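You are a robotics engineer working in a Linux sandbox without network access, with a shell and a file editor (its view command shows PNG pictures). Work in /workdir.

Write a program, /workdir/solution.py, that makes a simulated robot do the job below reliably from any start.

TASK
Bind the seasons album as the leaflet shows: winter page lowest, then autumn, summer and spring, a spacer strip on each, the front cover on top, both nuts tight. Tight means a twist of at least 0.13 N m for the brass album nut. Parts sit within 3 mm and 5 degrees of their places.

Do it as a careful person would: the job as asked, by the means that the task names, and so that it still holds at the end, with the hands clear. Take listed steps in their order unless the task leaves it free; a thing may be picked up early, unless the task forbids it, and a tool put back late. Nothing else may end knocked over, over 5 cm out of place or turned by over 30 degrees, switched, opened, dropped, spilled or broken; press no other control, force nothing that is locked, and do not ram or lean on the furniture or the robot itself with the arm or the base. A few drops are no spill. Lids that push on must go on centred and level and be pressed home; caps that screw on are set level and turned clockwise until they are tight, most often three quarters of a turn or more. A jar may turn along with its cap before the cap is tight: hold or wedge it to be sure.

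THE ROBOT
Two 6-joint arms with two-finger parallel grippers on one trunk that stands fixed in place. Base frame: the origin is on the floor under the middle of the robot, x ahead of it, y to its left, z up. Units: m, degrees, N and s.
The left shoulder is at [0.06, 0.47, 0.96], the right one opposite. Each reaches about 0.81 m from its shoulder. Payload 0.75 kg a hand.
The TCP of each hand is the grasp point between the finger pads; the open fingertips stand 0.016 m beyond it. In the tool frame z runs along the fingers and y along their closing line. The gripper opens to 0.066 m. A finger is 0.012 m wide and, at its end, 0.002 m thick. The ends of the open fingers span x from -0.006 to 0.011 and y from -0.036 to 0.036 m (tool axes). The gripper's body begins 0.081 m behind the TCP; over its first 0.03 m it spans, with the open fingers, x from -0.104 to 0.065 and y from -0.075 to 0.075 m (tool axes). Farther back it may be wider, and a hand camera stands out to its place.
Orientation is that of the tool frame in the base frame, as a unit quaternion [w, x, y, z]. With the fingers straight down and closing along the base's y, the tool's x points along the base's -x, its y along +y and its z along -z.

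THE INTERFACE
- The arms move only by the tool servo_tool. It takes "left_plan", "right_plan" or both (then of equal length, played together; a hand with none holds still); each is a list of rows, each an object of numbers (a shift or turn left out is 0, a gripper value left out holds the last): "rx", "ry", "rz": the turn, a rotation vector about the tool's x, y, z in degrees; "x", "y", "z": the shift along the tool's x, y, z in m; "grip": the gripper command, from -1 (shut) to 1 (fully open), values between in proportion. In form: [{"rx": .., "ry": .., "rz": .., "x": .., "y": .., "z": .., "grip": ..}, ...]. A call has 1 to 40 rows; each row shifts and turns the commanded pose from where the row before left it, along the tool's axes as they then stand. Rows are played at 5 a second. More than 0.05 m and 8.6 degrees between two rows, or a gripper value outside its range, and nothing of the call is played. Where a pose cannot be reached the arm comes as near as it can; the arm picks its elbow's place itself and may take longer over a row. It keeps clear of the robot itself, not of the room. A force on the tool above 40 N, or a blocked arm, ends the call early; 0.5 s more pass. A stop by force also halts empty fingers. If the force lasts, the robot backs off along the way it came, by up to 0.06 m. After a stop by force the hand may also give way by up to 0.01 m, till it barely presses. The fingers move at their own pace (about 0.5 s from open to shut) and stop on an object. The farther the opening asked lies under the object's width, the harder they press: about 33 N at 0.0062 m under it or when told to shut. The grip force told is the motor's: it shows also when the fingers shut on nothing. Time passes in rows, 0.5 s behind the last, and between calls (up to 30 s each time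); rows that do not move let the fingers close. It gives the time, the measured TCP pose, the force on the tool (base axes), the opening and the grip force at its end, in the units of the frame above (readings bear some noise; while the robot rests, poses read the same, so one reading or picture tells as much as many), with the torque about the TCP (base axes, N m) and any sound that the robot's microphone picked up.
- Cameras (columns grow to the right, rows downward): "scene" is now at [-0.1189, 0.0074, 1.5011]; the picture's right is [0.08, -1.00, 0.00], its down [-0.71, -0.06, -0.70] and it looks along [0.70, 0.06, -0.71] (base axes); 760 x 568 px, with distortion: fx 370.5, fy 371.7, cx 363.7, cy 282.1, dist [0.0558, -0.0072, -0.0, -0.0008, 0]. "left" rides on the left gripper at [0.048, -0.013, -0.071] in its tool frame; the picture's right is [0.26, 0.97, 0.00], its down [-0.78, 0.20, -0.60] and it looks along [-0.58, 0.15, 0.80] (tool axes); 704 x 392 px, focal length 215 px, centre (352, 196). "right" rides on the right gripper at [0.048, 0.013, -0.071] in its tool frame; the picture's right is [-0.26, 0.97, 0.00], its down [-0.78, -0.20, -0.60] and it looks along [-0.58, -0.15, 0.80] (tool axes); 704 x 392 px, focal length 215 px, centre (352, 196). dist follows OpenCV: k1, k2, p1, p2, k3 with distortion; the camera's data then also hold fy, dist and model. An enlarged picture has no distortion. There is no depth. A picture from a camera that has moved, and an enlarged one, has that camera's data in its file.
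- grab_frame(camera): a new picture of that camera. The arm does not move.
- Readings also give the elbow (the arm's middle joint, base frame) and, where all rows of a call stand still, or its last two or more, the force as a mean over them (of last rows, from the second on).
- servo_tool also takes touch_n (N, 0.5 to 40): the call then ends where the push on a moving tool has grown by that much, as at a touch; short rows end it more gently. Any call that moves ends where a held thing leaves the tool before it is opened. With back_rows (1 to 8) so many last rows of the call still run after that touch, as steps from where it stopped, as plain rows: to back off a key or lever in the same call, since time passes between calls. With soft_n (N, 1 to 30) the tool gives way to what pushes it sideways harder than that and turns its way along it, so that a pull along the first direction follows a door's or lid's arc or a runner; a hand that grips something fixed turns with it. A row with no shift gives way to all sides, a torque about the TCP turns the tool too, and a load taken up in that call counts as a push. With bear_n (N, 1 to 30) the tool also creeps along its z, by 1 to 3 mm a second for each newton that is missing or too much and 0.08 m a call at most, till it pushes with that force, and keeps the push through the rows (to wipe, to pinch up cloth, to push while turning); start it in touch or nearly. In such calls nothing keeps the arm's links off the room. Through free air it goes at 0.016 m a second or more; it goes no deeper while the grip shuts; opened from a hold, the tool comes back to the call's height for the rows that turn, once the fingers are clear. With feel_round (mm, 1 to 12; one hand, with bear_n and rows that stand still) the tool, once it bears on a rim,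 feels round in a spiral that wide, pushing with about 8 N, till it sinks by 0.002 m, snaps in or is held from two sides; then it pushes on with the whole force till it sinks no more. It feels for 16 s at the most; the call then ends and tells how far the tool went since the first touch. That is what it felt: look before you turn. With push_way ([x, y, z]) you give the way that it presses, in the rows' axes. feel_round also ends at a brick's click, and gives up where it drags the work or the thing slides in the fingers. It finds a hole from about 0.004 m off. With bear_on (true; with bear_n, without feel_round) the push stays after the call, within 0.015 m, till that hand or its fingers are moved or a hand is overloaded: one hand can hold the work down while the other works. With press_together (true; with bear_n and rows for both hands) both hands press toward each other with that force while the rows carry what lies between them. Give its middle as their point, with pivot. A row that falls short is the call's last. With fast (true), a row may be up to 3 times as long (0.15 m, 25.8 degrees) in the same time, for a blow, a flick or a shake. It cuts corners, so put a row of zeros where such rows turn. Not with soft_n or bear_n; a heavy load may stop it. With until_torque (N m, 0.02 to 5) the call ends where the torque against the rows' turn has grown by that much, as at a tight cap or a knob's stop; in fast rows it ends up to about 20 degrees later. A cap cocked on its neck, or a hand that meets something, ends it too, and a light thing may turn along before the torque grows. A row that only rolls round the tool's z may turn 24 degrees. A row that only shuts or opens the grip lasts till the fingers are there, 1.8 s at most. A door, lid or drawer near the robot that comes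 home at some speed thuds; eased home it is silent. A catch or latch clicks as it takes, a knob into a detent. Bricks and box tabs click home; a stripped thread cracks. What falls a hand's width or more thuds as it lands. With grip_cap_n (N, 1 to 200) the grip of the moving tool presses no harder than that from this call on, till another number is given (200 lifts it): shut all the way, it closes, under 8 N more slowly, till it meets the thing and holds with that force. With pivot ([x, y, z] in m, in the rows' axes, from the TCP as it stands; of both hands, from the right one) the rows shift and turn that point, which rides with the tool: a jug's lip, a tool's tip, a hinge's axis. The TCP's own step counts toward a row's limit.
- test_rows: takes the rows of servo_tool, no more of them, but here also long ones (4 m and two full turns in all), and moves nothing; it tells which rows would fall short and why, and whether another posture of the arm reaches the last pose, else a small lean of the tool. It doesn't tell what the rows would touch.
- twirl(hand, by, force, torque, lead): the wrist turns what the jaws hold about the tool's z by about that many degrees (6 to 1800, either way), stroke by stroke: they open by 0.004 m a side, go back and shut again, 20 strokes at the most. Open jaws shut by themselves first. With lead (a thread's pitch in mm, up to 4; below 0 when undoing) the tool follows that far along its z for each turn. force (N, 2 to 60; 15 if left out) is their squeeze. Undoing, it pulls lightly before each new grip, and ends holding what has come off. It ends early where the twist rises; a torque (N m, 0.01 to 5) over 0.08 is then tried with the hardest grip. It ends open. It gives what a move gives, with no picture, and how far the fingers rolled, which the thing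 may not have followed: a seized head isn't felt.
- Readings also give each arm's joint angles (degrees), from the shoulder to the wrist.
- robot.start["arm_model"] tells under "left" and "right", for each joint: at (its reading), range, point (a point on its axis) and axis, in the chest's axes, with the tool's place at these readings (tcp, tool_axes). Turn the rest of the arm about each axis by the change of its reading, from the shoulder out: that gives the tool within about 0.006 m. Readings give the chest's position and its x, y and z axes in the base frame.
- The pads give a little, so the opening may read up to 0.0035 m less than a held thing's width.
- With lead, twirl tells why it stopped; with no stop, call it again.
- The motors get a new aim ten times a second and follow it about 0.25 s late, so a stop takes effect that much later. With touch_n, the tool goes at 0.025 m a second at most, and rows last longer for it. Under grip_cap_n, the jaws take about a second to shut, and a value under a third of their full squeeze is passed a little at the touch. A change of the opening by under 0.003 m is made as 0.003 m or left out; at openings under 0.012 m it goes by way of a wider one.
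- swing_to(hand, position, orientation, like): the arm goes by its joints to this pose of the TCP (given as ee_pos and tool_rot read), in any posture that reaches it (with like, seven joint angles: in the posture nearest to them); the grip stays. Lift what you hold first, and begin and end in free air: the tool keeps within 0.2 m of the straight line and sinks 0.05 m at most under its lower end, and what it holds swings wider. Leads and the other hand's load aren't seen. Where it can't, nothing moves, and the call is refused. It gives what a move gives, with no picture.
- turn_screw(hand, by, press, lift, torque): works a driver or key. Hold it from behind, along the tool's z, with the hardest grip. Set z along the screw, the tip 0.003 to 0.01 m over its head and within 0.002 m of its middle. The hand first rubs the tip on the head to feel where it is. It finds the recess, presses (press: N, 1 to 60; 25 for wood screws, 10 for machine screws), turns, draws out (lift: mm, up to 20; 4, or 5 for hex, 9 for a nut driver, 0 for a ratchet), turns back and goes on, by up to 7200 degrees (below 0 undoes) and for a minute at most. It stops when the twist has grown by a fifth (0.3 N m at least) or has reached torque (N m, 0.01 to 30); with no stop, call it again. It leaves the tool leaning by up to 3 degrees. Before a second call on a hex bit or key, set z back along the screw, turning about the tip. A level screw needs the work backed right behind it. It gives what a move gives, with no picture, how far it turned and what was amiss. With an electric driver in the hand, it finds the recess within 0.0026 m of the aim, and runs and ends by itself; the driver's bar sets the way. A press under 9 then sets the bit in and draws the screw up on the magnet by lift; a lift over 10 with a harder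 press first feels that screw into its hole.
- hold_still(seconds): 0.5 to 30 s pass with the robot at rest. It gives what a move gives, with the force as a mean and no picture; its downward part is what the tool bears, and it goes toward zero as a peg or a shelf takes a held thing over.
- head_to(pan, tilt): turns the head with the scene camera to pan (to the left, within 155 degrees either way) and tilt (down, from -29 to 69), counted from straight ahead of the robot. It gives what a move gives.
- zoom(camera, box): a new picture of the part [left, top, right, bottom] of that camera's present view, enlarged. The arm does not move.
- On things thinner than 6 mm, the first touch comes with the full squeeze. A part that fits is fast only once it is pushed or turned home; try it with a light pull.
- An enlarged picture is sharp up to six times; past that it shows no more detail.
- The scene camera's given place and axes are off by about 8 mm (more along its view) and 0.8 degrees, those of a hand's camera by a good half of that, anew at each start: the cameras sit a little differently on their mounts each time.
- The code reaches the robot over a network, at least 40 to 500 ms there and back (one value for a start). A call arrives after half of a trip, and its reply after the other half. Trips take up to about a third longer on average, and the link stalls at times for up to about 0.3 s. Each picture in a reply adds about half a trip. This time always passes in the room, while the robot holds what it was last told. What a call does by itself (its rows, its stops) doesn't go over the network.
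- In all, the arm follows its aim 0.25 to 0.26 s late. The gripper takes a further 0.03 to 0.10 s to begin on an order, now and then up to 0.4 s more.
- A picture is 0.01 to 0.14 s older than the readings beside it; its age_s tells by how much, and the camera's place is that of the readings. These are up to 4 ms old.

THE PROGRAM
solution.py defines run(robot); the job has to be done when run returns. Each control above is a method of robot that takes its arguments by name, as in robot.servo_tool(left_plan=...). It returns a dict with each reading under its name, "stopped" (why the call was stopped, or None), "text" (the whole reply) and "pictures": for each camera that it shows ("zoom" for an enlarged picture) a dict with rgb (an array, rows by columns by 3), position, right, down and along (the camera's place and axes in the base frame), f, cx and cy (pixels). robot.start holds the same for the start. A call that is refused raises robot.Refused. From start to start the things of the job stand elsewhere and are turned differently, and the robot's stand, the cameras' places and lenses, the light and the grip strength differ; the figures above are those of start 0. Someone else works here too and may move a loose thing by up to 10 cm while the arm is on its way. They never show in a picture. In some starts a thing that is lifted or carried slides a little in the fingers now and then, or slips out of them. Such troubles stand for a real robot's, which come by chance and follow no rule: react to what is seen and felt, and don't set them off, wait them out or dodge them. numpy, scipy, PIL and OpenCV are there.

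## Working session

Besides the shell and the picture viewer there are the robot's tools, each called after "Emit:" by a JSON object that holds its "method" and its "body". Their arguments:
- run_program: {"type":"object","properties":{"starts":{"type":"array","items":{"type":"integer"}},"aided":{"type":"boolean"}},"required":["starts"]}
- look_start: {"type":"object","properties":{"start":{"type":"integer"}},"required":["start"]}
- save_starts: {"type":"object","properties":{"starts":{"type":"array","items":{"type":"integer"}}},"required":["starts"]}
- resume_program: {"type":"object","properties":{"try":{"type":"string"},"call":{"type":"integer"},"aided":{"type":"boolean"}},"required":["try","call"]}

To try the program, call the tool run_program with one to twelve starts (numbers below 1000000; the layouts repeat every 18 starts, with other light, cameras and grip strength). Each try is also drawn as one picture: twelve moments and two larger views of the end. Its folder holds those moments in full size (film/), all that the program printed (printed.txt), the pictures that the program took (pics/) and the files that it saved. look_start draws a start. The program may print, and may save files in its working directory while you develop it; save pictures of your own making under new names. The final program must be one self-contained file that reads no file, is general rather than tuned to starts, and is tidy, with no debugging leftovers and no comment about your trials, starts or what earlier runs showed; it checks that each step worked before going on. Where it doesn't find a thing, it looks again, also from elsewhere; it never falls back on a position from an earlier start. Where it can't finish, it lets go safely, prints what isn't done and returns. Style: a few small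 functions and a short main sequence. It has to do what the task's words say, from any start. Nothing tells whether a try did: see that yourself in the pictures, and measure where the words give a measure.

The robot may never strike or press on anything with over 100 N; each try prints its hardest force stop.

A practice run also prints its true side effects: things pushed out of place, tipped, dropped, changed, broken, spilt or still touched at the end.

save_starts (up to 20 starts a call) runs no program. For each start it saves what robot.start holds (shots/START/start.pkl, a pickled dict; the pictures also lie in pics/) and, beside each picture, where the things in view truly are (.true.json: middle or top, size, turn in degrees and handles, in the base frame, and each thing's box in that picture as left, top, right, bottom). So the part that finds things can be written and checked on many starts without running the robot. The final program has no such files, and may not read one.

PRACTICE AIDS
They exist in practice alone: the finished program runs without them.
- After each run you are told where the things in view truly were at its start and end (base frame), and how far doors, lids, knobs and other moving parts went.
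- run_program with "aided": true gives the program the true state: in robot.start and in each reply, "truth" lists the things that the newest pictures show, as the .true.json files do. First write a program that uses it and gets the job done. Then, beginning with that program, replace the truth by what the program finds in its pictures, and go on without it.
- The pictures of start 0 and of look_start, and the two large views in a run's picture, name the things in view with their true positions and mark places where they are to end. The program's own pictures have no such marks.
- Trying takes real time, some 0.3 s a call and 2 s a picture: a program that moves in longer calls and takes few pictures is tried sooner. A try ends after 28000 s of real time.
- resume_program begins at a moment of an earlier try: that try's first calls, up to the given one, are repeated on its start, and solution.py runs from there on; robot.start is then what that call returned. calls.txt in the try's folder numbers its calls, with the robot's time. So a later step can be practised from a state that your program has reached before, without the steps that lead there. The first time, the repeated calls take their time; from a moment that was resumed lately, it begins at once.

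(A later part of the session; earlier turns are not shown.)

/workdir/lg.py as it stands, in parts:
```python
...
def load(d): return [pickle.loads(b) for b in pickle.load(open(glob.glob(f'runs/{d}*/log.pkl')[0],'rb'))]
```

```bash
cd /workdir && cat arm.py cal.py
```

```text
from vis import *
# ---------------------------------------------------------------- the robot

def block(x, y, z, step=.01):
    """Points that fill a box."""
    axes = [np.linspace(a, b, int(np.ceil((b - a) / step)) + 1) for a, b in (x, y, z)]
    return np.stack(np.meshgrid(*axes), -1).reshape(-1, 3)


BODY = apply(inv(TIP), np.vstack([block((-.025, .025), (-.075, .075), (-.108, -.081)),
                                  block((.04, .068), (-.027, .027), (-.095, -.068)),
                                  block((-.104, -.025), (-.03, .03), (-.135, -.08), .014),
                                  block((-.045, .045), (-.045, .045), (-.24, -.11), .03)]))


def finger_points(gap):
    return np.array([[x * (.0053 + .27 * t), s * (gap / 2 + .41 * t), -t]
                     for t in np.linspace(0, .08, 11) for x in (-1, -.5, 0, .5, 1) for s in (1, -1)])


def lag(hand, q, way):
    """How far each joint's command has to lie beyond its goal, for weight and for friction the way it goes."""
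    load = weight_torque(hand, q)
    sag = np.array([0, -.07, -.55, 0, .07, 0]) - np.array([0, .171, 0, .6, 1.05, 0]) * load
    return np.radians(sag + way * np.array([.22, .28 + .064 * load[1], .28, .12, .17, .17]))


class Head:
    """The scene camera."""
    SPREAD = np.array([.008, .008, .012, .012, .012, .012])

    def __init__(self, robot):
        self.robot, self.errors, self.whole = robot, np.zeros(6), robot.start['pictures']['scene']

    def camera(self, reading, errors):
        return reading @ twist(errors)

    def turn(self, pan, tilt):
        self.robot.head_to(pan=pan, tilt=tilt)
        self.whole = self.robot.grab_frame(camera='scene')['pictures']['scene']

    def look(self, point, radius):
        """An enlarged view of the table round a point."""
        size = np.array(self.whole['rgb'].shape[1::-1])
        corners = View(self.whole, camera_pose(self.whole)).project(point + block((-.6, .6), (-1, 1), (0, 0), 2) * radius)
        half = size * np.clip((np.ptp(corners, axis=0) / size).max(), 1 / 7, 1) / 2
        middle = np.clip((corners.min(0) + corners.max(0)) / 2, half, size - half)
        picture = self.robot.zoom(camera='scene', box=[*map(float, np.r_[middle - half, middle + half])])['pictures']['zoom']
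        return View(picture, self.camera(camera_pose(picture), self.errors), camera_pose(picture))


class Arm:
    """An arm with its hand and camera. Poses given to it and told by it are true poses of the fingertips."""
    SPREAD = np.repeat([.03, .06, .003, .02, .002, .0005, .008], 3)

    def __init__(self, robot, hand):
        self.robot, self.hand, self.errors = robot, hand, np.zeros(21)
        self.mount = inv(read_pose(robot.start, hand) @ TIP) @ camera_pose(robot.start['pictures'][hand])
        self.way, self.extra = np.zeros(6), np.zeros(6)
        self.read(robot.start)
        self.aim = self.q

    def read(self, reply):
        self.q, self.gap = inverse(self.hand, read_pose(reply, self.hand)), reply[self.hand + '_gripper_width']
        self.reply = reply

    @property
    def tip(self):
        return true_tip(self.hand, self.q, self.errors)

    def solve(self, T):
        """The joint readings at which the fingertips have this pose."""
        true = inverse(self.hand, shift(*-self.errors[12:15]) @ T @ inv(TIP))
        q = true - self.errors[:6]
        for _ in range(2):
            q = true - self.errors[:6] - self.errors[6:12] * weight_torque(self.hand, q)
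        return q

    def camera(self, reading, errors):
        return true_tip(self.hand, reading, errors) @ twist(errors[15:]) @ self.mount

    def look(self):
        picture = self.robot.grab_frame(camera=self.hand)['pictures'][self.hand]
        view = View(picture, self.camera(self.q, self.errors), self.q)
        view.hide_fingers(self.tip, self.gap)
        return view

    def servo(self, rows, **options):
        self.read(self.robot.servo_tool(**{self.hand + '_plan': rows}, **options))
        if self.reply['stopped']:
            self.aim, self.way = self.q, np.zeros(6)
            raise Trouble(f"the {self.hand} arm was stopped: {self.reply['stopped']}")

    def open(self, gap):
        self.servo([{'grip': 2 * gap / OPEN - 1}])

    def play(self, path, wiggle=0):
        """Runs through joint angles, a row each, making up for sag and friction; the wrist may wiggle on the way."""
        rows, peak = [], self.q
        for k, q in enumerate(path):
            gone = q - peak
            moves = (gone * self.way > 0) | (abs(gone) > np.radians(.12))
            self.way, peak = np.where(moves, np.sign(gone), self.way), np.where(moves, q, peak)
            if wiggle:
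                self.way[3:], peak[3:] = 0, q[3:]
            aim = peak + lag(self.hand, q, self.way) + self.extra
            size = wiggle * min(1, (len(path) - 1 - k) / 2)
            aim[3:] += size * np.array([np.cos(1.3 * k) / np.sin(q[4]), np.sin(1.3 * k), -np.cos(1.3 * k) / np.tan(q[4])])
            step = untwist(inv(forward(self.hand, self.aim)) @ forward(self.hand, aim))
            rows.append(dict(zip(('x', 'y', 'z', 'rx', 'ry', 'rz'), map(float, np.r_[step[:3], np.degrees(step[3:])]))))
            self.aim = aim
        for k in range(0, len(rows), 40):
            self.servo(rows[k:k + 40])
        log('play', self.hand, np.array(path), self.aim, self.q, self.way, wiggle, self.extra)
        self.extra = np.clip(self.extra + .3 * (peak - self.q), -.008, .008)

    def leg(self, poses, speed=.15):
        """Joint angles for each row of a move through these poses that starts and ends gently."""
        steps = np.array([untwist(inv(a) @ b) for a, b in zip(poses, poses[1:])])
        time = np.r_[0, np.cumsum(np.maximum(norm(steps[:, :3], axis=1) / speed, norm(steps[:, 3:], axis=1) / .55) + 1e-9)]
        count = int(np.ceil(5 * time[-1])) + 3
        pace = np.minimum(np.minimum(np.arange(count) + 1, (count - np.arange(count)) ** 2 / 3), 3)
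        angles = np.array([self.solve(T) for T in poses])
        return list(np.array([np.interp(np.cumsum(pace) / pace.sum() * time[-1], time, a) for a in angles.T]).T)

    def line(self, start, goal, speed=.15):
        step = untwist(inv(start) @ goal)
        return self.leg([start @ twist(step * s) for s in np.linspace(0, 1, 12)], speed)

    def slide(self, goal, speed=.08):
        self.play(self.line(self.tip, goal, speed))

    def travel(self, goal, terrain, load=np.zeros((0, 3)), margin=.015):
        """Goes to a pose, lifting the hand and its load just clear of what stands on the way."""
        points = np.vstack([BODY, finger_points(self.gap), load])
        poses = [true_tip(self.hand, q, self.errors) for q in np.linspace(self.q, self.solve(goal), 60)]
        lift = np.array([max(0, margin - terrain.clearance(apply(T, points))) for T in poses])
        along = np.r_[0, np.cumsum([norm(untwist(inv(a) @ b) * [1, 1, 1, .1, .1, .1]) for a, b in zip(poses, poses[1:])])]
        lift = (lift - np.maximum(abs(along - along[:, None]) - .025, 0)).max(1)
        poses = [shift(z=z) @ T for z, T in zip(lift, poses)]
        self.play((self.line(self.tip, poses[0]) if lift[0] > .001 else []) + self.leg(poses)
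                  + (self.line(poses[-1], goal, .08) if lift[-1] > .001 else []))

    def over(self, goal, points):
        """Joint angles for a pose, with the wrist making up for big joints that are too near to be moved."""
        q = self.solve(goal)
        q[:3] = np.where((abs(q - self.q) < np.radians(.2))[:3] & [True, False, True], self.q[:3], q[:3])

        def misses(wrist):
            T = true_tip(self.hand, np.r_[q[:3], wrist], self.errors)
            return np.r_[(apply(T, points) - apply(goal, points))[:, :2].ravel(), .02 * (T - goal)[:3, :3].ravel()]
        return np.r_[q[:3], least_squares(misses, q[3:], gtol=None).x]

    def wiggle(self, goal, points, rows=10, size=.01):
        self.play(np.linspace(self.q, self.over(goal, points), rows + 1)[1:], size)

    def settle(self, goal, points, tolerance):
        """Moves till these points of the hand lie where the goal pose has them, as well as sticking joints allow."""
        for _ in range(6):
            miss = (apply(goal, points) - apply(self.tip, points)) * [1, 1, .7]
            log('settle', miss)
            if norm(miss, axis=1).max() < tolerance:
                return
            self.wiggle(goal, points, 5, .007)

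    def swing(self, T):
        """Goes to a pose in free air by the robot's own way, which also fixes where the command stands."""
        before, self.aim = self.q, self.solve(T)
        T = forward(self.hand, self.aim)
        self.read(self.robot.swing_to(hand=self.hand, position=T[:3, 3].tolist(),
                                      orientation=np.roll(Rotation.from_matrix(T[:3, :3]).as_quat(), 1).tolist()))
        self.way = np.sign(self.q - before)

    @property
    def rest(self):
        return pose(pointing(0, 0), [.3, .5 * SIDE[self.hand], 1.03])


from arm import *
# ---------------------------------------------------------------- the bench

RESTS = [(-.335, -.112), (-.335, 0), (-.17, -.112), (-.17, 0), (.17, -.112)]    # the board's pairs of bars, from the album
HOLES = dict(strip=np.array([[0, .03, 0], [0, -.03, 0]]), nut=np.zeros((1, 3)),
             **{kind: np.array([[-.056, .03, 0], [-.056, -.03, 0]]) for kind in FLATS})
KNOB = dict(strip=(0, 0), nut=(0, 0), cover=(.01, -.002), **{kind: (.031, .002) for kind in PAGES})
POST = .062     # the posts' height over the back cover


def solid(kind):
    """Points that fill a part."""
    x, y = abs(OUTLINE[kind][:, :2]).max(0)
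    return block((-x, x), (-y, y), (-THICK[kind], 0))


class Terrain:
    """A map of how high things stand, each a little widened."""
    CELL = .004

    def __init__(self, album, parts):
        x, y = np.mgrid[0:1:self.CELL, -1:1:self.CELL]
        behind = apply(inv(album), np.dstack([x, y, 0 * x]))[..., 1] - .065
        leaflet = (album[2, 3] + np.clip(behind / .55, .06, .28)) * (behind > 0)
        self.height = np.maximum(np.maximum(leaflet, .86 * (x < .2)), album[2, 3] - THICK['back']).astype('f4')
        self.add(album, (0, 0), (.078, .058), .004)
        for hole in HOLES['cover']:
            self.add(album, hole[:2], (.003, .003), POST)
        for x, y in RESTS:
            for side in (-.05, .05):
                self.add(album, (x + side, y), (.005, .043), REST - THICK['back'])
        for kind, T in parts:
            self.add(T, (0, 0), solid(kind).max(0)[:2], 0)
            if kind in FLATS:
                self.add(T, KNOB[kind], (.019, .019), .01)

    def cells(self, points):
        return np.clip(np.round((points[:, :2] + [0, 1]) / self.CELL).astype(int), 0, np.array(self.height.shape) - 1)

    def add(self, T, middle, half, top):
        points = apply(T, block(*[(m - h - .004, m + h + .004) for m, h in zip(middle, half)], (top, top), .002))
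        np.maximum.at(self.height, tuple(self.cells(points).T), points[:, 2].astype('f4'))

    def clearance(self, points):
        return (points[:, 2] - self.height[tuple(self.cells(points).T)]).min()


def lying(T, height):
    """How far a part is from lying level with its top at a height."""
    return lenient(np.array([(T[2, 3] - height) / .0002, T[0, 2] / .002, T[1, 2] / .002]))


def fuse(fits, height=None):
    """The pose of a part that agrees best with these fits, and with its likely height."""
    def misses(d):
        T = fits[-1].T @ twist(d)
        return np.concatenate([fit.miss(fit.view.T, T) for fit in fits] + ([lying(T, height)] if height else []))
    return fits[-1].T @ twist(least_squares(misses, np.zeros(6), x_scale=.001).x)


class Bench:
    """The robot, and what it knows of the album and the loose parts."""

    def __init__(self, robot):
        self.head, self.arms = Head(robot), [Arm(robot, hand) for hand in SIDE]
        self.album, self.loose, self.bound = None, [], []

    def terrain(self, without=None):
        return Terrain(self.album, self.bound + [(kind, fit.T) for kind, fit in self.loose if fit is not without])

    def height(self, kind, T):
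        """How high a part's top is if it lies there on the board or on its bars."""
        board = self.album[2, 3] - THICK['back']
        on_bars = kind in FLATS and abs((inv(self.album) @ T)[0, 3]) > .07
        return board + REST * on_bars + THICK[kind]

    def find_album(self):
        for turn in (None, (0, 47), (15, 47), (-15, 47), (0, 35)):
            if turn:
                self.head.turn(*turn)
            near = np.array([.48, .05, .753])
            for fit in detect(self.head.look(near, .3), 'back', near, .3):
                fit = Fit(self.head.look(fit.T[:3, 3] + [.01, 0, .02], .11), OUTLINE['back'], fit.T, 14)
                if fit.match > .4:
                    self.album = levelled(fit.T)
                    return fit
        raise Trouble('the back cover is not to be seen')

    def survey(self, wanted):
        """Finds the loose parts of the kinds in a list with the scene camera."""
        found = []
        for side in (-.23, .23):
            middle = apply(self.album, np.array([side, -.06, 0]))
            view = self.head.look(middle, .3)
            for kind in dict.fromkeys(wanted):
                near = np.r_[middle[:2], self.height(kind, pose(p=middle))]
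                found += [(kind, fit) for fit in detect(view, kind, near, .25, wanted.count(kind) + 1)]
        self.loose, taken = [], self.bound + [('cover', self.album)]
        for kind, fit in sorted(found, key=lambda f: -f[1].match * f[1].seen):
            fit.T = fuse([fit], self.height(kind, fit.T))
            twin = any(k == kind and norm((T - fit.T)[:2, 3]) < .02 for k, T in taken)
            if not twin and (inv(self.album) @ fit.T)[1, 3] < .06 and [k for k, _ in self.loose].count(kind) < wanted.count(kind):
                self.loose.append((kind, fit))
                taken.append((kind, fit.T))


# ---------------------------------------------------------------- calibration

def adjust(eyes, parts, sightings):
    """Fits the errors of the cameras and arms, and the parts' poses, to all sightings (eye, part, fit)."""
    cuts = np.cumsum([len(eye.errors) for eye in eyes])
    rises = [THICK[kind] + REST * (kind in FLATS) for kind, _ in parts]

    def unpack(x):
        *errors, moves = np.split(x[1:], cuts)
        return dict(zip(eyes, errors)), [T @ twist(d) for (_, T), d in zip(parts, moves.reshape(-1, 6))]

    def misses(x):
        errors, poses = unpack(x)
        cameras = {view: eye.camera(view.reading, errors[eye]) for eye, view in {(eye, fit.view) for eye, _, fit in sightings}}
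        return np.concatenate([[(x[0] - .75) / .03]] + [errors[eye] / eye.SPREAD for eye in eyes]
                              + [lying(T, x[0] + rise) for T, rise in zip(poses, rises)]
                              + [fit.miss(cameras[fit.view], poses[k]) for _, k, fit in sightings])

    x = np.r_[parts[0][1][2, 3] - rises[0], np.concatenate([eye.errors for eye in eyes]), np.zeros(6 * len(parts))]
    errors, poses = unpack(least_squares(misses, x, x_scale='jac', max_nfev=25, ftol=1e-3).x)
    for eye in eyes:
        eye.errors = errors[eye]
    return [(kind, T) for (kind, _), T in zip(parts, poses)]


def viewpoint(arm, point, turn, lean):
    """A pose within reach from which the hand's camera sees a point."""
    way = point - shoulder(arm.hand)
    for lean in np.radians(np.arange(lean, 56, 2)):
        R = pointing(np.arctan2(way[1], way[0]) + np.radians(turn) * SIDE[arm.hand], lean)
        T = pose(R, point - R @ (.22 * rot_y(-.3)[:, 2] + arm.mount[:3, 3]))
        T[2, 3] = max(T[2, 3], point[2] + .11)
        if norm(apply(T, np.array([0, 0, -.216])) - shoulder(arm.hand)) < .57:
            break
    return T


def tour(arm, album):
    """Views of the board from several postures; they also show how the camera sits on the hand."""
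    views = []
    for side, turn, lean in (.27, -50, 0), (.27, 5, 15), (.17, 50, 10), (.02, 30, 25), (0, 0, 20), (0, -25, 30), (.12, -30, 15):
        try:
            arm.swing(viewpoint(arm, apply(album, np.array([-side * SIDE[arm.hand], -.05 * (side > .1), 0])), turn, lean))
        except arm.robot.Refused:
            continue
        arm.read(arm.robot.hold_still(seconds=.5))
        views.append(arm.look())
    arm.swing(arm.rest)
    blend = dict(views[0].picture, rgb=np.mean([view.picture['rgb'] for view in views], 0))
    arm.mount = shift(*-find_fingers(View(blend, arm.mount)).T[:3, 3]) @ arm.mount
    views = [View(view.picture, arm.camera(view.reading, arm.errors), view.reading) for view in views]
    for view in views:
        view.hide_fingers(view.T @ inv(arm.mount), OPEN)
    return views


def sight(view, kind, T, reach):
    """The fit of a part in a hand camera's view, if it shows well: searched for, or within a reach in pixels."""
    if norm((T - view.T)[:3, 3]) > .36:
        return []
    if reach:
        fits = [Fit(view, OUTLINE[kind], T, reach, (.003, .003, .003, .02, .02, .02))]
    else:
        shown = np.isfinite(view.at(silhouette(view, OUTLINE[kind], T)[1][None])).mean()
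        fits = detect(view, kind, T[:3, 3], .05) if kind in FLATS and shown > .6 else []
    return [fit for fit in fits if fit.seen > .4 and fit.match > .4]


def calibrate(bench, wanted):
    """Maps the board with the scene camera, and fits both arms' errors to that map."""
    for arm in bench.arms:
        arm.swing(arm.rest)
    back = bench.find_album()
    bench.survey([kind for kind in wanted if kind != 'nut'])
    found = [('back', back)] + bench.loose
    scene = [(bench.head, k, fit) for k, (_, fit) in enumerate(found)]
    parts = adjust([bench.head], [(kind, fit.T) for kind, fit in found], scene)
    views = [(arm, view) for arm in bench.arms for view in tour(arm, levelled(parts[0][1]))]
    for reach in (None, 6, 4):
        sightings = [(arm, k, fit) for arm, view in views for k, part in enumerate(parts) for fit in sight(view, *part, reach)]
        parts = adjust([bench.head] + bench.arms, parts, scene + sightings)
        for arm, view in views:
            view.T = arm.camera(view.reading, arm.errors)
    for arm in bench.arms:
        if len({fit.view for eye, _, fit in sightings if eye is arm}) < 4:
            raise Trouble(f'the {arm.hand} camera saw too little to calibrate its arm')
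    bench.album = levelled(parts[0][1])
```

```bash
cd /workdir && cat plan.py job.py dev.py mk.sh pr.sh
```

```text
from cal import *
# ---------------------------------------------------------------- planning

GAP = dict(strip=.042, nut=.042, cover=.062, **{kind: .058 for kind in PAGES})     # the opening before a grasp
WIDTH = dict(strip=.018, nut=.022, cover=.036, **{kind: .033 for kind in PAGES})
TURNS = dict(strip=2, nut=24)       # how many ways round a part fits


def grips(kind):
    """Poses of the fingertips in a part's frame that hold it."""
    azimuths = dict(strip=(90, 270), cover=(41, 90, 139, 221, 270, 319)).get(kind, range(0, 360, 15))
    floor = .001 - (0 if kind in FLATS else THICK[kind])
    return [pose(pointing(a, lean), np.r_[KNOB[kind], floor] + .0055 * np.sin(lean) * np.array([np.cos(a), np.sin(a), np.sign(lean)]))
            for a in np.radians(azimuths) for lean in np.radians([-28, -14, 0, 10, 20, 28, 35, 41, 46, 50])]


def strain(hand, T, terrain, points):
    """How awkward a pose of the fingertips is; infinite if it's out of reach or touches something."""
    reach = norm(apply(T, np.array([-TIP[0, 3], 0, -.216])) - shoulder(hand))
    if not .25 < reach < .588:
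        return np.inf
    q = np.degrees(inverse(hand, T @ inv(TIP)))
    if q[1] > 68.5 or abs(q[3]) > 115 or not 18 < q[4] < 118 or abs(q[5]) > 160:
        return np.inf
    room = terrain.clearance(apply(T, BODY))
    if room < .004 or terrain.clearance(apply(T, points)) < -.003:
        return np.inf
    lean = np.arccos(np.clip(-T[2, 2], -1, 1))
    margins = np.array([(.58 - reach) / .015, (68 - q[1]) / 1.5, (q[4] - 25) / 8, (room - .01) / .008])
    return (lean / .7) ** 2 + (q[5] / 150) ** 2 + np.exp(-margins).sum()


def alike(kind, T):
    """All poses in which a part looks as in this one."""
    count = TURNS.get(kind, 1)
    return [T @ pose(rot_z(2 * np.pi * k / count)) for k in range(count)]


def spots(bench, kind, terrain):
    """Poses on the bare middle of the board where a part can be put down to take it anew."""
    found = []
    for x in (0, -.03, .03, -.06, .06):
        for y in (-.115, -.14):
            for turn in np.radians(np.arange(0, 360 / TURNS.get(kind, 1), 30)):
                T = bench.album @ pose(rot_z(turn), [x, y, THICK[kind] - THICK['back']])
                if terrain.clearance(apply(T, solid(kind) * [1.1, 1.1, 1])) > -.002:
                    found.append(T)
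    return found


def plan(bench, kind, start, goal, terrain, held=None):
    """The first leg of the easiest way to bring a part to its goal: the cost, the arm, the grip and where to put it.

    With `held` (arm, grip) the part is in the hand already.
    """
    hands = [(arm, grip) for arm in bench.arms for grip in grips(kind)] + ([held] if held else [])
    points = finger_points(GAP[kind])

    def costs(T):
        return np.array([strain(arm.hand, T @ grip, terrain, points) for arm, grip in hands])

    def best(table):
        return table.reshape(len(table), -1).min(0)

    first = costs(start) if not held else np.r_[np.full(len(hands) - 1, np.inf), 0]
    places = alike(kind, goal)
    table = np.array([costs(T) for T in places]) * 2
    onward = np.zeros(len(places))
    if (first + table).min() > 9:
        relays = spots(bench, kind, terrain)
        if relays:
            more = np.array([costs(T) for T in relays])
            table, onward = np.vstack([table, more]), np.r_[onward, np.full(len(relays), np.inf)]
            for _ in range(3):
                onward[len(places):] = 4 + (more + (table + onward[:, None]).min(0)).min(1)
            places = places + relays
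    total = first + table + onward[:, None]
    k, g = np.unravel_index(total.argmin(), total.shape)
    return total[k, g], *hands[g], places[k], onward[k] == 0


from plan import *
# ---------------------------------------------------------------- the steps

ORDER = ['winter', 'strip', 'autumn', 'strip', 'summer', 'strip', 'spring', 'strip', 'cover', 'nut', 'nut']


def seats(album):
    """Where each part belongs."""
    tops = np.cumsum([THICK[kind] for kind in ORDER[:-1]])
    return ([album @ shift(-.056 * (kind == 'strip'), 0, z) for kind, z in zip(ORDER[:-2], tops)]
            + [album @ shift(*hole[:2], tops[-1]) for hole in HOLES['cover']])


def sighted(arm, kind, T):
    """The fit of a part that the hand's camera finds close to a pose."""
    view, knob = arm.look(), shift(*KNOB[kind])
    for turns in [0], [5, -5, 10, -10, 15, -15]:
        fit = max((Fit(view, OUTLINE[kind], T @ knob @ pose(rot_z(a)) @ inv(knob), 10, (.003, .003, .002, .04, .04, .05))
                   for a in np.radians(turns)), key=lambda fit: fit.match)
        if fit.match > .5:
            break
    log('sight', kind, view.picture, view.T, arm.tip, arm.gap, T, fit.T, fit.match)
    say(arm, 'sight', kind, f'{fit.match:.2f} {fit.seen:.2f}', untwist(inv(T) @ fit.T) * MD)
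    if fit.match < .3:
        raise Trouble(f'the {kind} is not where it should be')
    return fit


def grasp(bench, arm, kind, seen, grip):
    """Shuts the fingers on a part; gives the pose that it should have in their frame."""
    arm.open(GAP[kind])
    arm.travel(shift(z=.05) @ seen.T @ grip, bench.terrain())
    T = fuse([seen, sighted(arm, kind, seen.T)], bench.height(kind, seen.T))
    for z, tolerance in (.014, .002), (0, .0015):
        arm.slide(shift(z=z) @ T @ grip)
        arm.settle(shift(z=z) @ T @ grip, np.zeros((1, 3)), tolerance)
    say(arm, 'at grasp', untwist(inv(T) @ arm.tip @ inv(grip)) * MD)
    held = inv(arm.tip) @ T
    arm.open(0)
    say(arm, 'gap', arm.gap, arm.reply[arm.hand + '_gripper_force'])
    if abs(arm.gap - WIDTH[kind]) > .008:
        raise Trouble(f'the fingers missed the {kind}')
    arm.slide(shift(z=.012) @ arm.tip)
    return measure(arm, kind, held)


def measure(arm, kind, held):
    """The pose of a held part in the frame of the fingertips."""
    return inv(arm.tip) @ sighted(arm, kind, arm.tip @ held).T


def put_down(arm, kind, held, goal, terrain):
    arm.travel(shift(z=.01) @ goal @ inv(held), terrain, apply(held, solid(kind)))
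    arm.slide(shift(z=-.001) @ goal @ inv(held), .04)
    arm.settle(shift(z=-.0005) @ goal @ inv(held), np.zeros((1, 3)), .002)
    say(arm, 'put', untwist(inv(goal) @ arm.tip @ held) * MD)


def thread(bench, arm, kind, held, goal, terrain):
    """Lowers a held part over the posts in short, wiggling stages, levelling it anew after each."""
    entry = bench.album[2, 3] + POST + THICK[kind] - goal[2, 3]
    arm.travel(shift(z=entry + .012) @ goal @ inv(held), terrain, apply(held, solid(kind)), .01)
    held = measure(arm, kind, held)
    arm.slide(shift(z=entry + .004) @ goal @ inv(held))
    arm.settle(shift(z=entry + .003) @ goal @ inv(held), apply(held, HOLES[kind]), .001)
    height, stalls = entry + .002, 0
    while height > .0012 and stalls < 9:
        aside = .0012 * (stalls > 1) * rot_z(2.4 * stalls)[:2, 0]
        step = .005 if height > entry - .006 else .008
        arm.wiggle(shift(*aside, max(height - step, -.0015)) @ goal @ inv(held), apply(held, HOLES[kind]), 12)
        held = measure(arm, kind, held)
        before, height = height, (apply(arm.tip @ held, HOLES[kind])[:, 2] - goal[2, 3]).mean()
        stalls += before - height < .0015
        say(arm, 'stage', (apply(inv(goal) @ arm.tip @ held, HOLES[kind]) - HOLES[kind]).ravel() * 1e3, 'stalls', stalls)
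        if height < .004 and before - height < .001:
            break


def withdraw(bench, arm, terrain):
    """Lets go, and takes the hand out of the scene camera's way."""
    arm.open(min(OPEN, max(arm.gap, .018) + .012))
    arm.slide(shift(z=.025) @ arm.tip)
    arm.travel(arm.rest, terrain, margin=.03)
    arm.swing(arm.rest)


def transfer(bench, kind, goal):
    """Moves a loose part one leg toward its goal."""
    choices = [(plan(bench, kind, fit.T, goal, bench.terrain(fit)), fit) for k, fit in bench.loose if k == kind]
    if not choices:
        raise Trouble(f'no {kind} is to be seen')
    (cost, arm, grip, place, last), seen = min(choices, key=lambda c: c[0][0])
    if not np.isfinite(cost):
        raise Trouble(f'no hand can bring the {kind} to the posts')
    say(arm, 'plan', kind, f'{cost:.1f}', last, seen.T[:3, 3] * 1e3, f'yaw {heading(seen.T) * 57.3:.0f} {heading(place) * 57.3:.0f} lean {np.degrees(np.arctan2(-grip[2, 0], -grip[2, 2])):.0f} az {np.degrees(np.arctan2(-grip[0, 1], grip[1, 1])):.0f}')
    terrain = bench.terrain(seen)
    try:
        held = grasp(bench, arm, kind, seen, grip)
        if last:
            thread(bench, arm, kind, held, place, terrain)
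        else:
            put_down(arm, kind, held, place, terrain)
    finally:
        withdraw(bench, arm, terrain)
    return last


def seated(bench, kind, goal):
    view = bench.head.look(apply(bench.album, np.array([0, 0, .03])), .1)
    fit = Fit(view, OUTLINE[kind], goal, 10, (.003, .003, .0002, .003, .003, .03))
    say(bench.arms[0], 'seated', kind, f'{fit.match:.2f}', untwist(inv(goal) @ fit.T) * MD)
    return fit.match > .35 and norm((fit.T - goal)[:3, 3]) < .003


def bind(bench, wanted, goal):
    """Brings the first of the wanted parts to its goal, trying anew as things go wrong."""
    kind = wanted[0]
    for _ in range(8):
        bench.survey(wanted)
        try:
            if not transfer(bench, kind, goal):
                continue
        except Trouble as trouble:
            print(f'Once more: {trouble}.')
            say(bench.arms[0], 'TROUBLE', trouble)
        if seated(bench, kind, goal):
            return bench.bound.append((kind, goal))
    raise Trouble(f'the {kind} could not be put on')


def run(robot):
    robot = Counted(robot)
    bench = Bench(robot)
    try:
        calibrate(bench, ORDER)
        log('state', state(bench))
        for k, goal in enumerate(seats(bench.album)[:9]):
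            save(bench, k)
            bind(bench, ORDER[k:], goal)
        save(bench, 9)
    except Trouble as trouble:
        print(f'Not finished: {trouble}.')
    finally:
        dump()
import pickle, time
LOG = []; OUT = open('say.txt', 'w')
np.set_printoptions(precision=2, suppress=True, linewidth=200)
MD = np.array([1e3, 1e3, 1e3, 57.3, 57.3, 57.3])
def log(*a):
    LOG.append(pickle.dumps(a))
def say(arm, *a):
    print(f'{arm.robot.t:4.0f}s #{arm.robot.n}', arm.hand[0], *a, file=OUT, flush=True)
def dump():
    pickle.dump(LOG, open('log.pkl', 'wb'))
def state(bench):
    return dict(album=bench.album, head=bench.head.errors, bound=bench.bound, arms=[(a.errors, a.mount, a.extra, a.aim, a.way) for a in bench.arms])
class Counted:
    def __init__(self, robot): self.__dict__.update(robot=robot, n=0, t=0)
    def __getattr__(self, name):
        a = getattr(self.robot, name)
        if name in ('start', 'Refused'): return a
        def call(**kw):
            self.n += 1
            r = a(**kw); self.t = r.get('t', self.t)
            return r
        return call
def save(bench, k):
    R = bench.head.robot
    d = dict(k=k, album=bench.album, bound=bench.bound, head={a: b for a, b in vars(bench.head).items() if a != 'robot'},
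             arms=[{a: b for a, b in vars(arm).items() if a != 'robot'} for arm in bench.arms])
    pickle.dump(d, open(f'state{k}_{R.n}.pkl', 'wb'))
def restore(robot, path):
    d = pickle.load(open(path, 'rb'))
    bench = Bench.__new__(Bench); bench.head = Head.__new__(Head); bench.arms = [Arm.__new__(Arm) for _ in SIDE]
    for o, v in zip([bench.head] + bench.arms, [d['head']] + d['arms']): vars(o).update(v, robot=robot)
    bench.album, bench.bound, bench.loose = d['album'], d['bound'], []
    return bench, d['k']
#!/bin/bash
cat "$@" | grep -v '^from \(kin\|vis\|see\|arm\|plan\|cal\) import' > solution.py; python3 -m py_compile solution.py && wc -l solution.py
#!/bin/bash
# print the filtered output of the last run
n=$(ls runs | tail -1 | cut -c1-3); for d in runs/${n}_*; do echo "== $d"; grep -E "$1" $d/say.txt | cut -c1-${2:-170}; done
```

```bash
cd /workdir && ls runs | tail -8; ls runs/015_start10 | head -50; for s in 0 4; do echo == $s; tail -45 runs/015_start$s/say.txt | cut -c1-150; done
```

```text
013_start10
014_start10
014_start13
014_start9
015_start0
015_start10
015_start4
015_start5
calls.txt
film
film.png
log.pkl
pics
printed.txt
say.txt
solution.py
state0_50.pkl
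state1_122.pkl
state2_161.pkl
state3_196.pkl
state4_232.pkl
state5_269.pkl
state6_299.pkl
state7_334.pkl
state8_367.pkl
state9_400.pkl
== 0
 600s #314 l stage [-0.01 -0.17 -0.31 -0.08 -0.17 -0.09] stalls 0
 612s #319 l seated strip 0.54 [-0.34 -0.77  0.   -0.08 -0.06  0.75]
 612s #321 r plan spring 11.9 False [ 497.96 -117.01  757.92] yaw -90 -180 lean 20 az -150
 622s #324 r sight spring 0.72 0.85 [-0.74 -0.14  0.22  0.56 -0.45 -0.06]
 628s #327 r at grasp [ 0.45 -0.75 -0.33 -0.11 -0.01  0.17]
 630s #328 r gap 0.0305 33.1
 632s #330 r sight spring 0.62 0.49 [-0.13 -0.63 -0.49 -0.09 -0.33 -0.04]
 640s #332 r put [-1.24 -1.16  0.63 -0.43  0.25  0.1 ]
 652s #338 l plan spring 6.6 True [469.06  24.78 749.92] yaw 180 -90 lean 41 az 60
 662s #341 l sight spring 0.79 0.59 [ 0.96 -0.13  0.37  0.19  0.01  0.22]
 671s #346 l at grasp [ 0.76  0.38  0.14 -0.35  0.24  0.1 ]
 673s #347 l gap 0.0305 33.2
 674s #349 l sight spring 0.64 0.70 [ 0.83  0.45 -0.2   0.04  0.09 -0.19]
 681s #351 l sight spring 0.56 0.70 [ 0.01 -0.03 -0.02 -0.    0.06  0.1 ]
 698s #360 l sight spring 0.55 0.71 [-0.08 -0.    0.23 -0.6   0.41 -0.05]
 698s #360 l stage [-0.57  2.61 26.8  -0.4   2.61 26.44] stalls 1
 702s #362 l sight spring 0.52 0.72 [-0.08 -0.06  0.46 -0.89  0.8  -0.03]
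 702s #362 l stage [-1.92  3.33 26.26 -1.81  3.33 26.42] stalls 2
 706s #364 l sight spring 0.52 0.72 [-0.01 -0.06  0.31 -0.85  0.58 -0.04]
 706s #364 l stage [ 0.48  2.25 26.21  0.5   2.25 26.22] stalls 3
 710s #366 l sight spring 0.51 0.72 [-0.07 -0.01  0.43 -0.99  0.62 -0.19]
 710s #366 l stage [ 2.06  0.19 26.14  1.64  0.19 26.37] stalls 4
 713s #368 l sight spring 0.51 0.72 [-0.07 -0.    0.29 -0.76  0.51 -0.02]
 713s #368 l stage [ 2.35 -1.15 26.02  2.02 -1.14 26.25] stalls 5
 717s #370 l sight spring 0.49 0.72 [-0.1  -0.26  1.05 -2.11  2.    0.18]
 717s #370 l stage [ 1.36  1.05 25.79  1.2   1.08 27.63] stalls 6
 721s #372 l sight spring 0.48 0.72 [-0.07  0.06  0.42 -0.99  0.6  -0.29]
 721s #372 l stage [-2.03  2.53 25.89 -2.15  2.53 26.07] stalls 7
 725s #374 l sight spring 0.48 0.72 [-0.05  0.04  0.29 -0.85  0.54 -0.13]
 725s #374 l stage [-0.56  1.95 26.04 -0.79  1.95 26.36] stalls 8
 729s #376 l sight spring 0.12 0.74 [ 0.68 -4.98 -1.05  0.18 -0.04 14.45]
 741s #380 l TROUBLE the spring is not where it should be
 741s #381 l seated spring 0.07 [-0.32 -0.66 -0.07  0.03 -0.04  0.24]
 741s #383 l TROUBLE no hand can bring the spring to the posts
 741s #384 l seated spring 0.07 [-0.29 -0.73 -0.08  0.02 -0.03  0.17]
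 741s #386 l TROUBLE no hand can bring the spring to the posts
 741s #387 l seated spring 0.07 [-0.3  -0.54 -0.08  0.05 -0.05  0.33]
 741s #389 l TROUBLE no hand can bring the spring to the posts
 741s #390 l seated spring 0.07 [-0.3  -0.72 -0.07  0.04 -0.03  0.13]
 741s #392 l TROUBLE no hand can bring the spring to the posts
 741s #393 l seated spring 0.06 [-0.29 -0.61 -0.08  0.03 -0.03  0.27]
 741s #395 l TROUBLE no hand can bring the spring to the posts
 741s #396 l seated spring 0.07 [-0.3  -0.93 -0.07  0.02 -0.02  0.05]
 741s #398 l TROUBLE no hand can bring the spring to the posts
 741s #399 l seated spring 0.07 [-0.29 -0.95 -0.07  0.01 -0.   -0.  ]
== 4
 317s #203 r plan autumn 2.5 True [417.48 -16.67 749.18] yaw -180 -90 lean 20 az 150
 326s #206 r sight autumn 0.73 0.81 [-0.32 -0.62 -0.14 -0.17 -0.34 -0.02]
 331s #209 r at grasp [ 0.16 -0.26  0.71  0.2   0.16  0.14]
 332s #210 r gap 0.0305 33.1
 333s #212 r sight autumn 0.67 0.53 [-0.23 -0.22  0.33 -0.21  0.32  0.3 ]
 339s #214 r sight autumn 0.61 0.53 [ 0.62 -0.93 -1.5  -1.59 -2.98  1.54]
 353s #223 r sight autumn 0.64 0.50 [ 0.75 -3.04  0.46  0.76  1.25  5.12]
 353s #223 r stage [-2.52 -8.64 49.5   2.76 -8.41 49.21] stalls 0
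 356s #225 r sight autumn 0.64 0.50 [-0.1  -0.32  1.19  1.59  2.39  0.85]
 356s #225 r stage [-1.2  -1.82 50.9   0.09 -1.77 49.03] stalls 1
 359s #227 r sight autumn 0.63 0.49 [-0.15 -0.45  1.6   1.79  3.17  1.05]
 359s #227 r stage [-0.78 -2.64 51.19  0.82 -2.59 49.24] stalls 2
 362s #229 r sight autumn 0.68 0.48 [-0.11 -0.42  1.45  1.29  2.86  0.97]
 362s #229 r stage [ 0.25 -1.06 50.81  1.51 -1.03 49.32] stalls 3
 365s #231 r sight autumn 0.67 0.48 [-0.17 -0.65  1.73  2.03  3.43  1.44]
 365s #231 r stage [-1.13 -0.98 51.58  0.2  -0.92 49.36] stalls 4
 368s #233 r sight autumn 0.66 0.48 [-0.09 -0.28  1.21  1.53  2.02  0.66]
 368s #233 r stage [ 0.64 -1.45 39.47  0.74 -1.42 37.76] stalls 4
 371s #235 r sight autumn 0.65 0.47 [-0.29 -0.31  2.81  3.98  5.13  0.92]
 371s #235 r stage [ 1.26 -1.35 35.34  1.22 -1.01 28.88] stalls 4
 374s #237 r sight autumn 0.68 0.47 [-0.3  -0.36  1.49  2.45  3.1   1.13]
 374s #237 r stage [ 1.53 -4.11 39.29  1.41 -3.39 29.98] stalls 5
 378s #239 r sight autumn 0.68 0.48 [-0.09 -0.14  0.38  0.57  0.7   0.4 ]
 378s #239 r stage [ 1.68 -3.45 39.63  1.43 -2.55 29.29] stalls 6
 381s #241 r sight autumn 0.69 0.48 [-0.15 -0.34  0.55  0.79  1.21  0.85]
 381s #241 r stage [ 2.07 -2.98 40.64  1.65 -1.82 28.92] stalls 7
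 384s #243 r sight autumn 0.69 0.47 [-0.19 -0.28 -0.02  1.08  0.22  0.68]
 384s #243 r stage [ 1.04 -3.31 39.62  0.52 -1.88 26.59] stalls 7
 387s #245 r sight autumn 0.69 0.48 [ 0.02 -0.21  0.1  -0.16  0.1   0.61]
 387s #245 r stage [ 1.65 -3.18 41.25  1.06 -1.79 28.41] stalls 8
 390s #247 r sight autumn 0.69 0.48 [ 0.01 -0.15  0.06 -0.39 -0.03  0.49]
 390s #247 r stage [ 1.36 -3.34 40.77  0.87 -2.03 28.32] stalls 9
 399s #252 l seated autumn 0.09 [-0.13 -1.19 -0.03  0.    0.02 -0.89]
 399s #254 l TROUBLE no autumn is to be seen
 399s #255 l seated autumn 0.09 [-0.25 -0.64 -0.02  0.03  0.03 -1.4 ]
 399s #257 l TROUBLE no autumn is to be seen
 399s #258 l seated autumn 0.09 [-0.25 -1.2  -0.03  0.03 -0.05 -1.11]
 399s #260 l TROUBLE no autumn is to be seen
 399s #261 l seated autumn 0.08 [-0.06 -1.15 -0.01  0.02  0.05 -0.76]
 399s #263 l TROUBLE no autumn is to be seen
 399s #264 l seated autumn 0.09 [-0.23 -1.15 -0.03  0.04 -0.03 -1.09]
 399s #266 l TROUBLE no autumn is to be seen
 399s #267 l seated autumn 0.09 [-0.23 -1.07 -0.03  0.05 -0.04 -1.13]
 399s #269 l TROUBLE no autumn is to be seen
 399s #270 l seated autumn 0.09 [-0.22 -1.09 -0.02  0.04 -0.01 -1.08]
```

```bash
cd /workdir && grep -E 'plan|TROUBLE|seated' runs/015_start5/say.txt | cut -c1-150; cat p2.py; cat lg.py dbg.py q3.py
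```

```text
  53s #52 l plan winter 1.2 True [387.21 487.64 758.08] yaw -90 -90 lean 0 az 45
 128s #90 l seated winter 0.64 [-0.34 -0.19 -0.05 -0.2  -0.02 -0.11]
 128s #92 l plan strip 3.5 True [501.83  17.89 756.1 ] yaw 90 90 lean 20 az -90
 198s #131 l seated strip 0.41 [ 0.46 -0.42 -0.02 -0.09  0.03  0.09]
 198s #133 l plan autumn 0.5 True [500.58 323.11 758.09] yaw -90 -90 lean 10 az 60
 259s #168 l seated autumn 0.68 [ 0.44 -0.98 -0.11 -0.14 -0.02 -0.52]
 259s #170 r plan strip 6.5 False [ 502.91 -147.31  756.11] yaw -90 -60 lean 20 az 90
 297s #189 l plan strip 0.5 True [361.46  93.19 756.1 ] yaw 120 90 lean 0 az -90
 363s #227 l seated strip 0.42 [-0.28  0.48 -0.   -0.07 -0.    0.53]
 363s #229 l plan summer 0.6 True [499.54 488.3  758.09] yaw -90 -90 lean 10 az 60
 425s #264 l seated summer 0.67 [-1.   -0.69 -0.08 -0.23  0.04 -0.03]
 425s #266 l TROUBLE no hand can bring the strip to the posts
 425s #267 l seated strip 0.42 [ 1.8  -3.05  0.   -0.05 -0.04 -0.1 ]
 425s #269 l TROUBLE no hand can bring the strip to the posts
 425s #270 l seated strip 0.42 [ 1.8  -2.97  0.01 -0.01 -0.03 -0.11]
 425s #272 l TROUBLE no hand can bring the strip to the posts
 425s #273 l seated strip 0.42 [ 1.8  -3.    0.   -0.03 -0.03 -0.1 ]
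 425s #275 r plan strip 6.4 False [502.7  -92.06 756.11] yaw -90 -60 lean 20 az 90
 468s #293 l plan strip 0.5 True [360.24  92.41 756.1 ] yaw -60 -90 lean 0 az 90
 533s #331 l seated strip 0.46 [-0.71 -1.27 -0.02 -0.11 -0.01  0.76]
 533s #333 l plan spring 1.3 True [390.3  -17.98 758.1 ] yaw -90 -90 lean 20 az 45
 583s #360 l seated spring 0.68 [-0.13 -0.9  -0.12 -0.24  0.01 -0.07]
 583s #362 l TROUBLE no hand can bring the strip to the posts
 583s #363 l seated strip 0.43 [ 2.71 -3.13 -0.    0.01 -0.02 -0.09]
 583s #365 l TROUBLE no hand can bring the strip to the posts
 583s #366 l seated strip 0.43 [ 2.71 -3.1   0.    0.03 -0.02 -0.11]
 583s #368 l TROUBLE no hand can bring the strip to the posts
 583s #369 l seated strip 0.44 [ 2.71 -3.07  0.    0.02 -0.02 -0.09]
 583s #371 l TROUBLE no hand can bring the strip to the posts
 583s #372 l seated strip 0.44 [ 2.71 -3.06  0.    0.02 -0.02 -0.07]
 583s #374 l TROUBLE no hand can bring the strip to the posts
 583s #375 l seated strip 0.43 [ 2.72 -3.07  0.    0.03 -0.02 -0.09]
 583s #377 l TROUBLE no hand can bring the strip to the posts
 583s #378 l seated strip 0.43 [ 2.72 -3.07 -0.    0.02 -0.02 -0.09]
 583s #380 l TROUBLE no hand can bring the strip to the posts
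 583s #381 l seated strip 0.43 [ 2.71 -3.08 -0.    0.02 -0.02 -0.09]
 583s #383 l TROUBLE no hand can bring the strip to the posts
 583s #384 l seated strip 0.43 [ 2.71 -3.08  0.    0.02 -0.02 -0.09]
import sys;sys.argv=sys.argv[:1]
exec(open('p1.py').read())
def setup(s):
    r=R();r.start=pickle.load(open(f'shots/{s}/start.pkl','rb'));b=Bench(r)
    tr=json.load(open(glob.glob(f'shots/{s}/pics/*scene*.true.json')[0]))['things']
    c=[t for t in tr if t['name']=='album back cover'][0]['centre'];b.album=pose(rot_z(-np.pi/2),[c[0],c[1],.753])
    for t in tr:
        if t['name'] in K:
            k=K[t['name']];f=R();f.T=pose(rot_z(np.radians(t['yaw'])),[*t['centre'][:2],.749+THICK[k]+REST*(k in FLATS)]);b.loose.append((k,f))
    return b
def why(b,kind,T,ter):
    for arm in b.arms:
        for g in grips(kind):
            A=T@g;reach=norm(apply(A,np.array([-TIP[0,3],0,-.216]))-shoulder(arm.hand))
            if reach<.588:
                p=apply(A,BODY);c=p[:,2]-ter.height[tuple(ter.cells(p).T)];F=finger_points(GAP[kind]);pf=apply(A,F);cf=pf[:,2]-ter.height[tuple(ter.cells(pf).T)]
                print(arm.hand,'az',round(np.degrees(np.arctan2(A[1,1],A[0,1]))-90),'lean',round(-np.degrees(np.arctan2(g[2,0],-g[2,2]))),'r %.3f'%reach,np.degrees(inverse(arm.hand,A@inv(TIP))).round(),'body %.3f'%c.min(),BODY[c.argmin()],'f %.3f'%cf.min(),F[cf.argmin()])
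if __name__=='__main__':
    b=setup(0);f=[f for k,f in b.loose if k=='winter'][0];why(b,'winter',seats(b.album)[0],b.terrain(f));print(len(spots(b,'winter',b.terrain(f))))
    b=setup(4);f=[f for k,f in b.loose if k=='strip'][-1];why(b,'strip',seats(b.album)[1],b.terrain(f));print(len(spots(b,'strip',b.terrain(f))))
    print([(k,f.T[:2,3],round(np.degrees(heading(f.T)))) for k,f in b.loose])
import pickle,sys,glob
from job import *
from dbg import draw,MD
def load(d): return [pickle.loads(b) for b in pickle.load(open(glob.glob(f'runs/{d}*/log.pkl')[0],'rb'))]
from vis import *
np.set_printoptions(precision=2,suppress=True,linewidth=200)
MD=np.array([1e3,1e3,1e3,57.3,57.3,57.3])
def draw(view,M,T,im=None,k=1,w=None):
    if im is None: im=cv2.resize(view.picture['rgb'][...,::-1],None,fx=k,fy=k,interpolation=cv2.INTER_CUBIC)
    E,uv,n=silhouette(view,M,T)
    for i,(u,v) in enumerate((uv+.5)*k-.5):
        if abs(u)+abs(v)<1e4: cv2.circle(im,(int(u*16),int(v*16)),16,(0,255,0) if w is None or w[i]>.2 else (0,0,255),-1,cv2.LINE_AA,4)
    return im
import cv2,sys,numpy as np
ims=[cv2.imread(f) for f in sys.argv[2:]];w=int(sys.argv[1]);h=max(i.shape[0]*w//i.shape[1] for i in ims)
ims=[cv2.resize(i,(w,i.shape[0]*w//i.shape[1]),interpolation=cv2.INTER_AREA) for i in ims];ims=[np.pad(i,((0,h-i.shape[0]),(0,0),(0,0))) for i in ims]
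n=max(1,1500//w);ims+=[ims[0]*0]*(-len(ims)%n if len(ims)>n else 0)
cv2.imwrite('v/a.png',np.vstack([np.hstack(ims[k:k+n]) for k in range(0,len(ims),n)]))
```

```bash
cd /workdir && ls runs/015_start10/film runs/015_start10/pics | tail -30; tail -5 runs/015_start10/calls.txt | cut -c1-200; cat shots/10/pics/*scene*.true.json | python3 -c "
import json,sys
d=json.load(sys.stdin)
for t in d['things']: print({k:v for k,v in t.items() if k not in ('box',)})
print([k for k in d])"
```

```text
403_right.json
403_right.png
405_right.json
405_right.png
407_right.json
407_right.png
412_zoom.json
412_zoom.png
413_zoom.json
413_zoom.png
414_zoom.json
414_zoom.png
418_right.json
418_right.png
425_right.json
425_right.png
427_right.json
427_right.png
433_right.json
433_right.png
435_right.json
435_right.png
437_right.json
437_right.png
440_right.json
440_right.png
442_right.json
442_right.png
447_zoom.json
447_zoom.png
396 635.0 s servo_tool
397 636.6 s servo_tool
398 642.5 s servo_tool
399 643.3 s swing_to
400 643.4 s zoom
{'name': 'winter page', 'centre': [0.294, 0.285, 0.763], 'size': [0.13, 0.09, 0.012], 'yaw': -90.0, 'tilt': 0, 'foot_top_z': [0.757, 0.769]}
{'name': 'spacer strip', 'centre': [0.406, -0.185, 0.753], 'size': [0.018, 0.09, 0.009], 'yaw': -90.0, 'tilt': 0, 'foot_top_z': [0.749, 0.758]}
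{'name': 'autumn page', 'centre': [0.406, 0.12, 0.763], 'size': [0.13, 0.09, 0.012], 'yaw': -90.0, 'tilt': 0, 'foot_top_z': [0.757, 0.769]}
{'name': 'spacer strip', 'centre': [0.406, -0.24, 0.753], 'size': [0.018, 0.09, 0.009], 'yaw': -90.0, 'tilt': 0, 'foot_top_z': [0.749, 0.758]}
{'name': 'summer page', 'centre': [0.406, 0.285, 0.763], 'size': [0.13, 0.09, 0.012], 'yaw': -90.0, 'tilt': 0, 'foot_top_z': [0.757, 0.769]}
{'name': 'spacer strip', 'centre': [0.406, -0.295, 0.753], 'size': [0.018, 0.09, 0.009], 'yaw': -90.0, 'tilt': 0, 'foot_top_z': [0.749, 0.758]}
{'name': 'spring page', 'centre': [0.294, -0.22, 0.763], 'size': [0.13, 0.09, 0.012], 'yaw': -90.0, 'tilt': 0, 'foot_top_z': [0.757, 0.769]}
{'name': 'spacer strip', 'centre': [0.406, -0.35, 0.753], 'size': [0.018, 0.09, 0.009], 'yaw': -90.0, 'tilt': 0, 'foot_top_z': [0.749, 0.758]}
{'name': 'album front cover', 'centre': [0.294, 0.12, 0.764], 'size': [0.136, 0.096, 0.014], 'yaw': -90.0, 'tilt': 0, 'foot_top_z': [0.757, 0.771]}
{'name': 'brass album nut', 'centre': [0.304, -0.34, 0.754], 'size': [0.022, 0.022, 0.01], 'yaw': -90.0, 'tilt': 0, 'foot_top_z': [0.749, 0.759]}
{'name': 'brass album nut', 'centre': [0.304, -0.4, 0.754], 'size': [0.022, 0.022, 0.01], 'yaw': -90.0, 'tilt': 0, 'foot_top_z': [0.749, 0.759]}
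{'name': 'album board', 'centre': [0.346, -0.05, 0.748], 'size': [0.82, 0.235, 0.017], 'yaw': -90.0, 'tilt': 0, 'foot_top_z': [0.74, 0.757]}
{'name': 'album back cover', 'centre': [0.406, -0.05, 0.782], 'size': [0.136, 0.096, 0.066], 'yaw': -90.0, 'tilt': 0, 'foot_top_z': [0.749, 0.815]}
{'name': 'album leaflet', 'centre': [0.574, 0.01, 0.876], 'size': [0.42, 0.193, 0.265], 'yaw': -90.0, 'tilt': 0, 'foot_top_z': [0.743, 1.008]}
{'name': 'word stamp', 'centre': [0.52, -0.28, 0.777], 'size': [0.064, 0.036, 0.074], 'yaw': -90.0, 'tilt': 0, 'foot_top_z': [0.74, 0.814]}
{'name': 'craft mat', 'centre': [0.57, -0.03, 0.741], 'size': [0.3, 0.2, 0.003], 'yaw': -90.0, 'tilt': 0, 'foot_top_z': [0.74, 0.743]}
['time_s', 'things']
```

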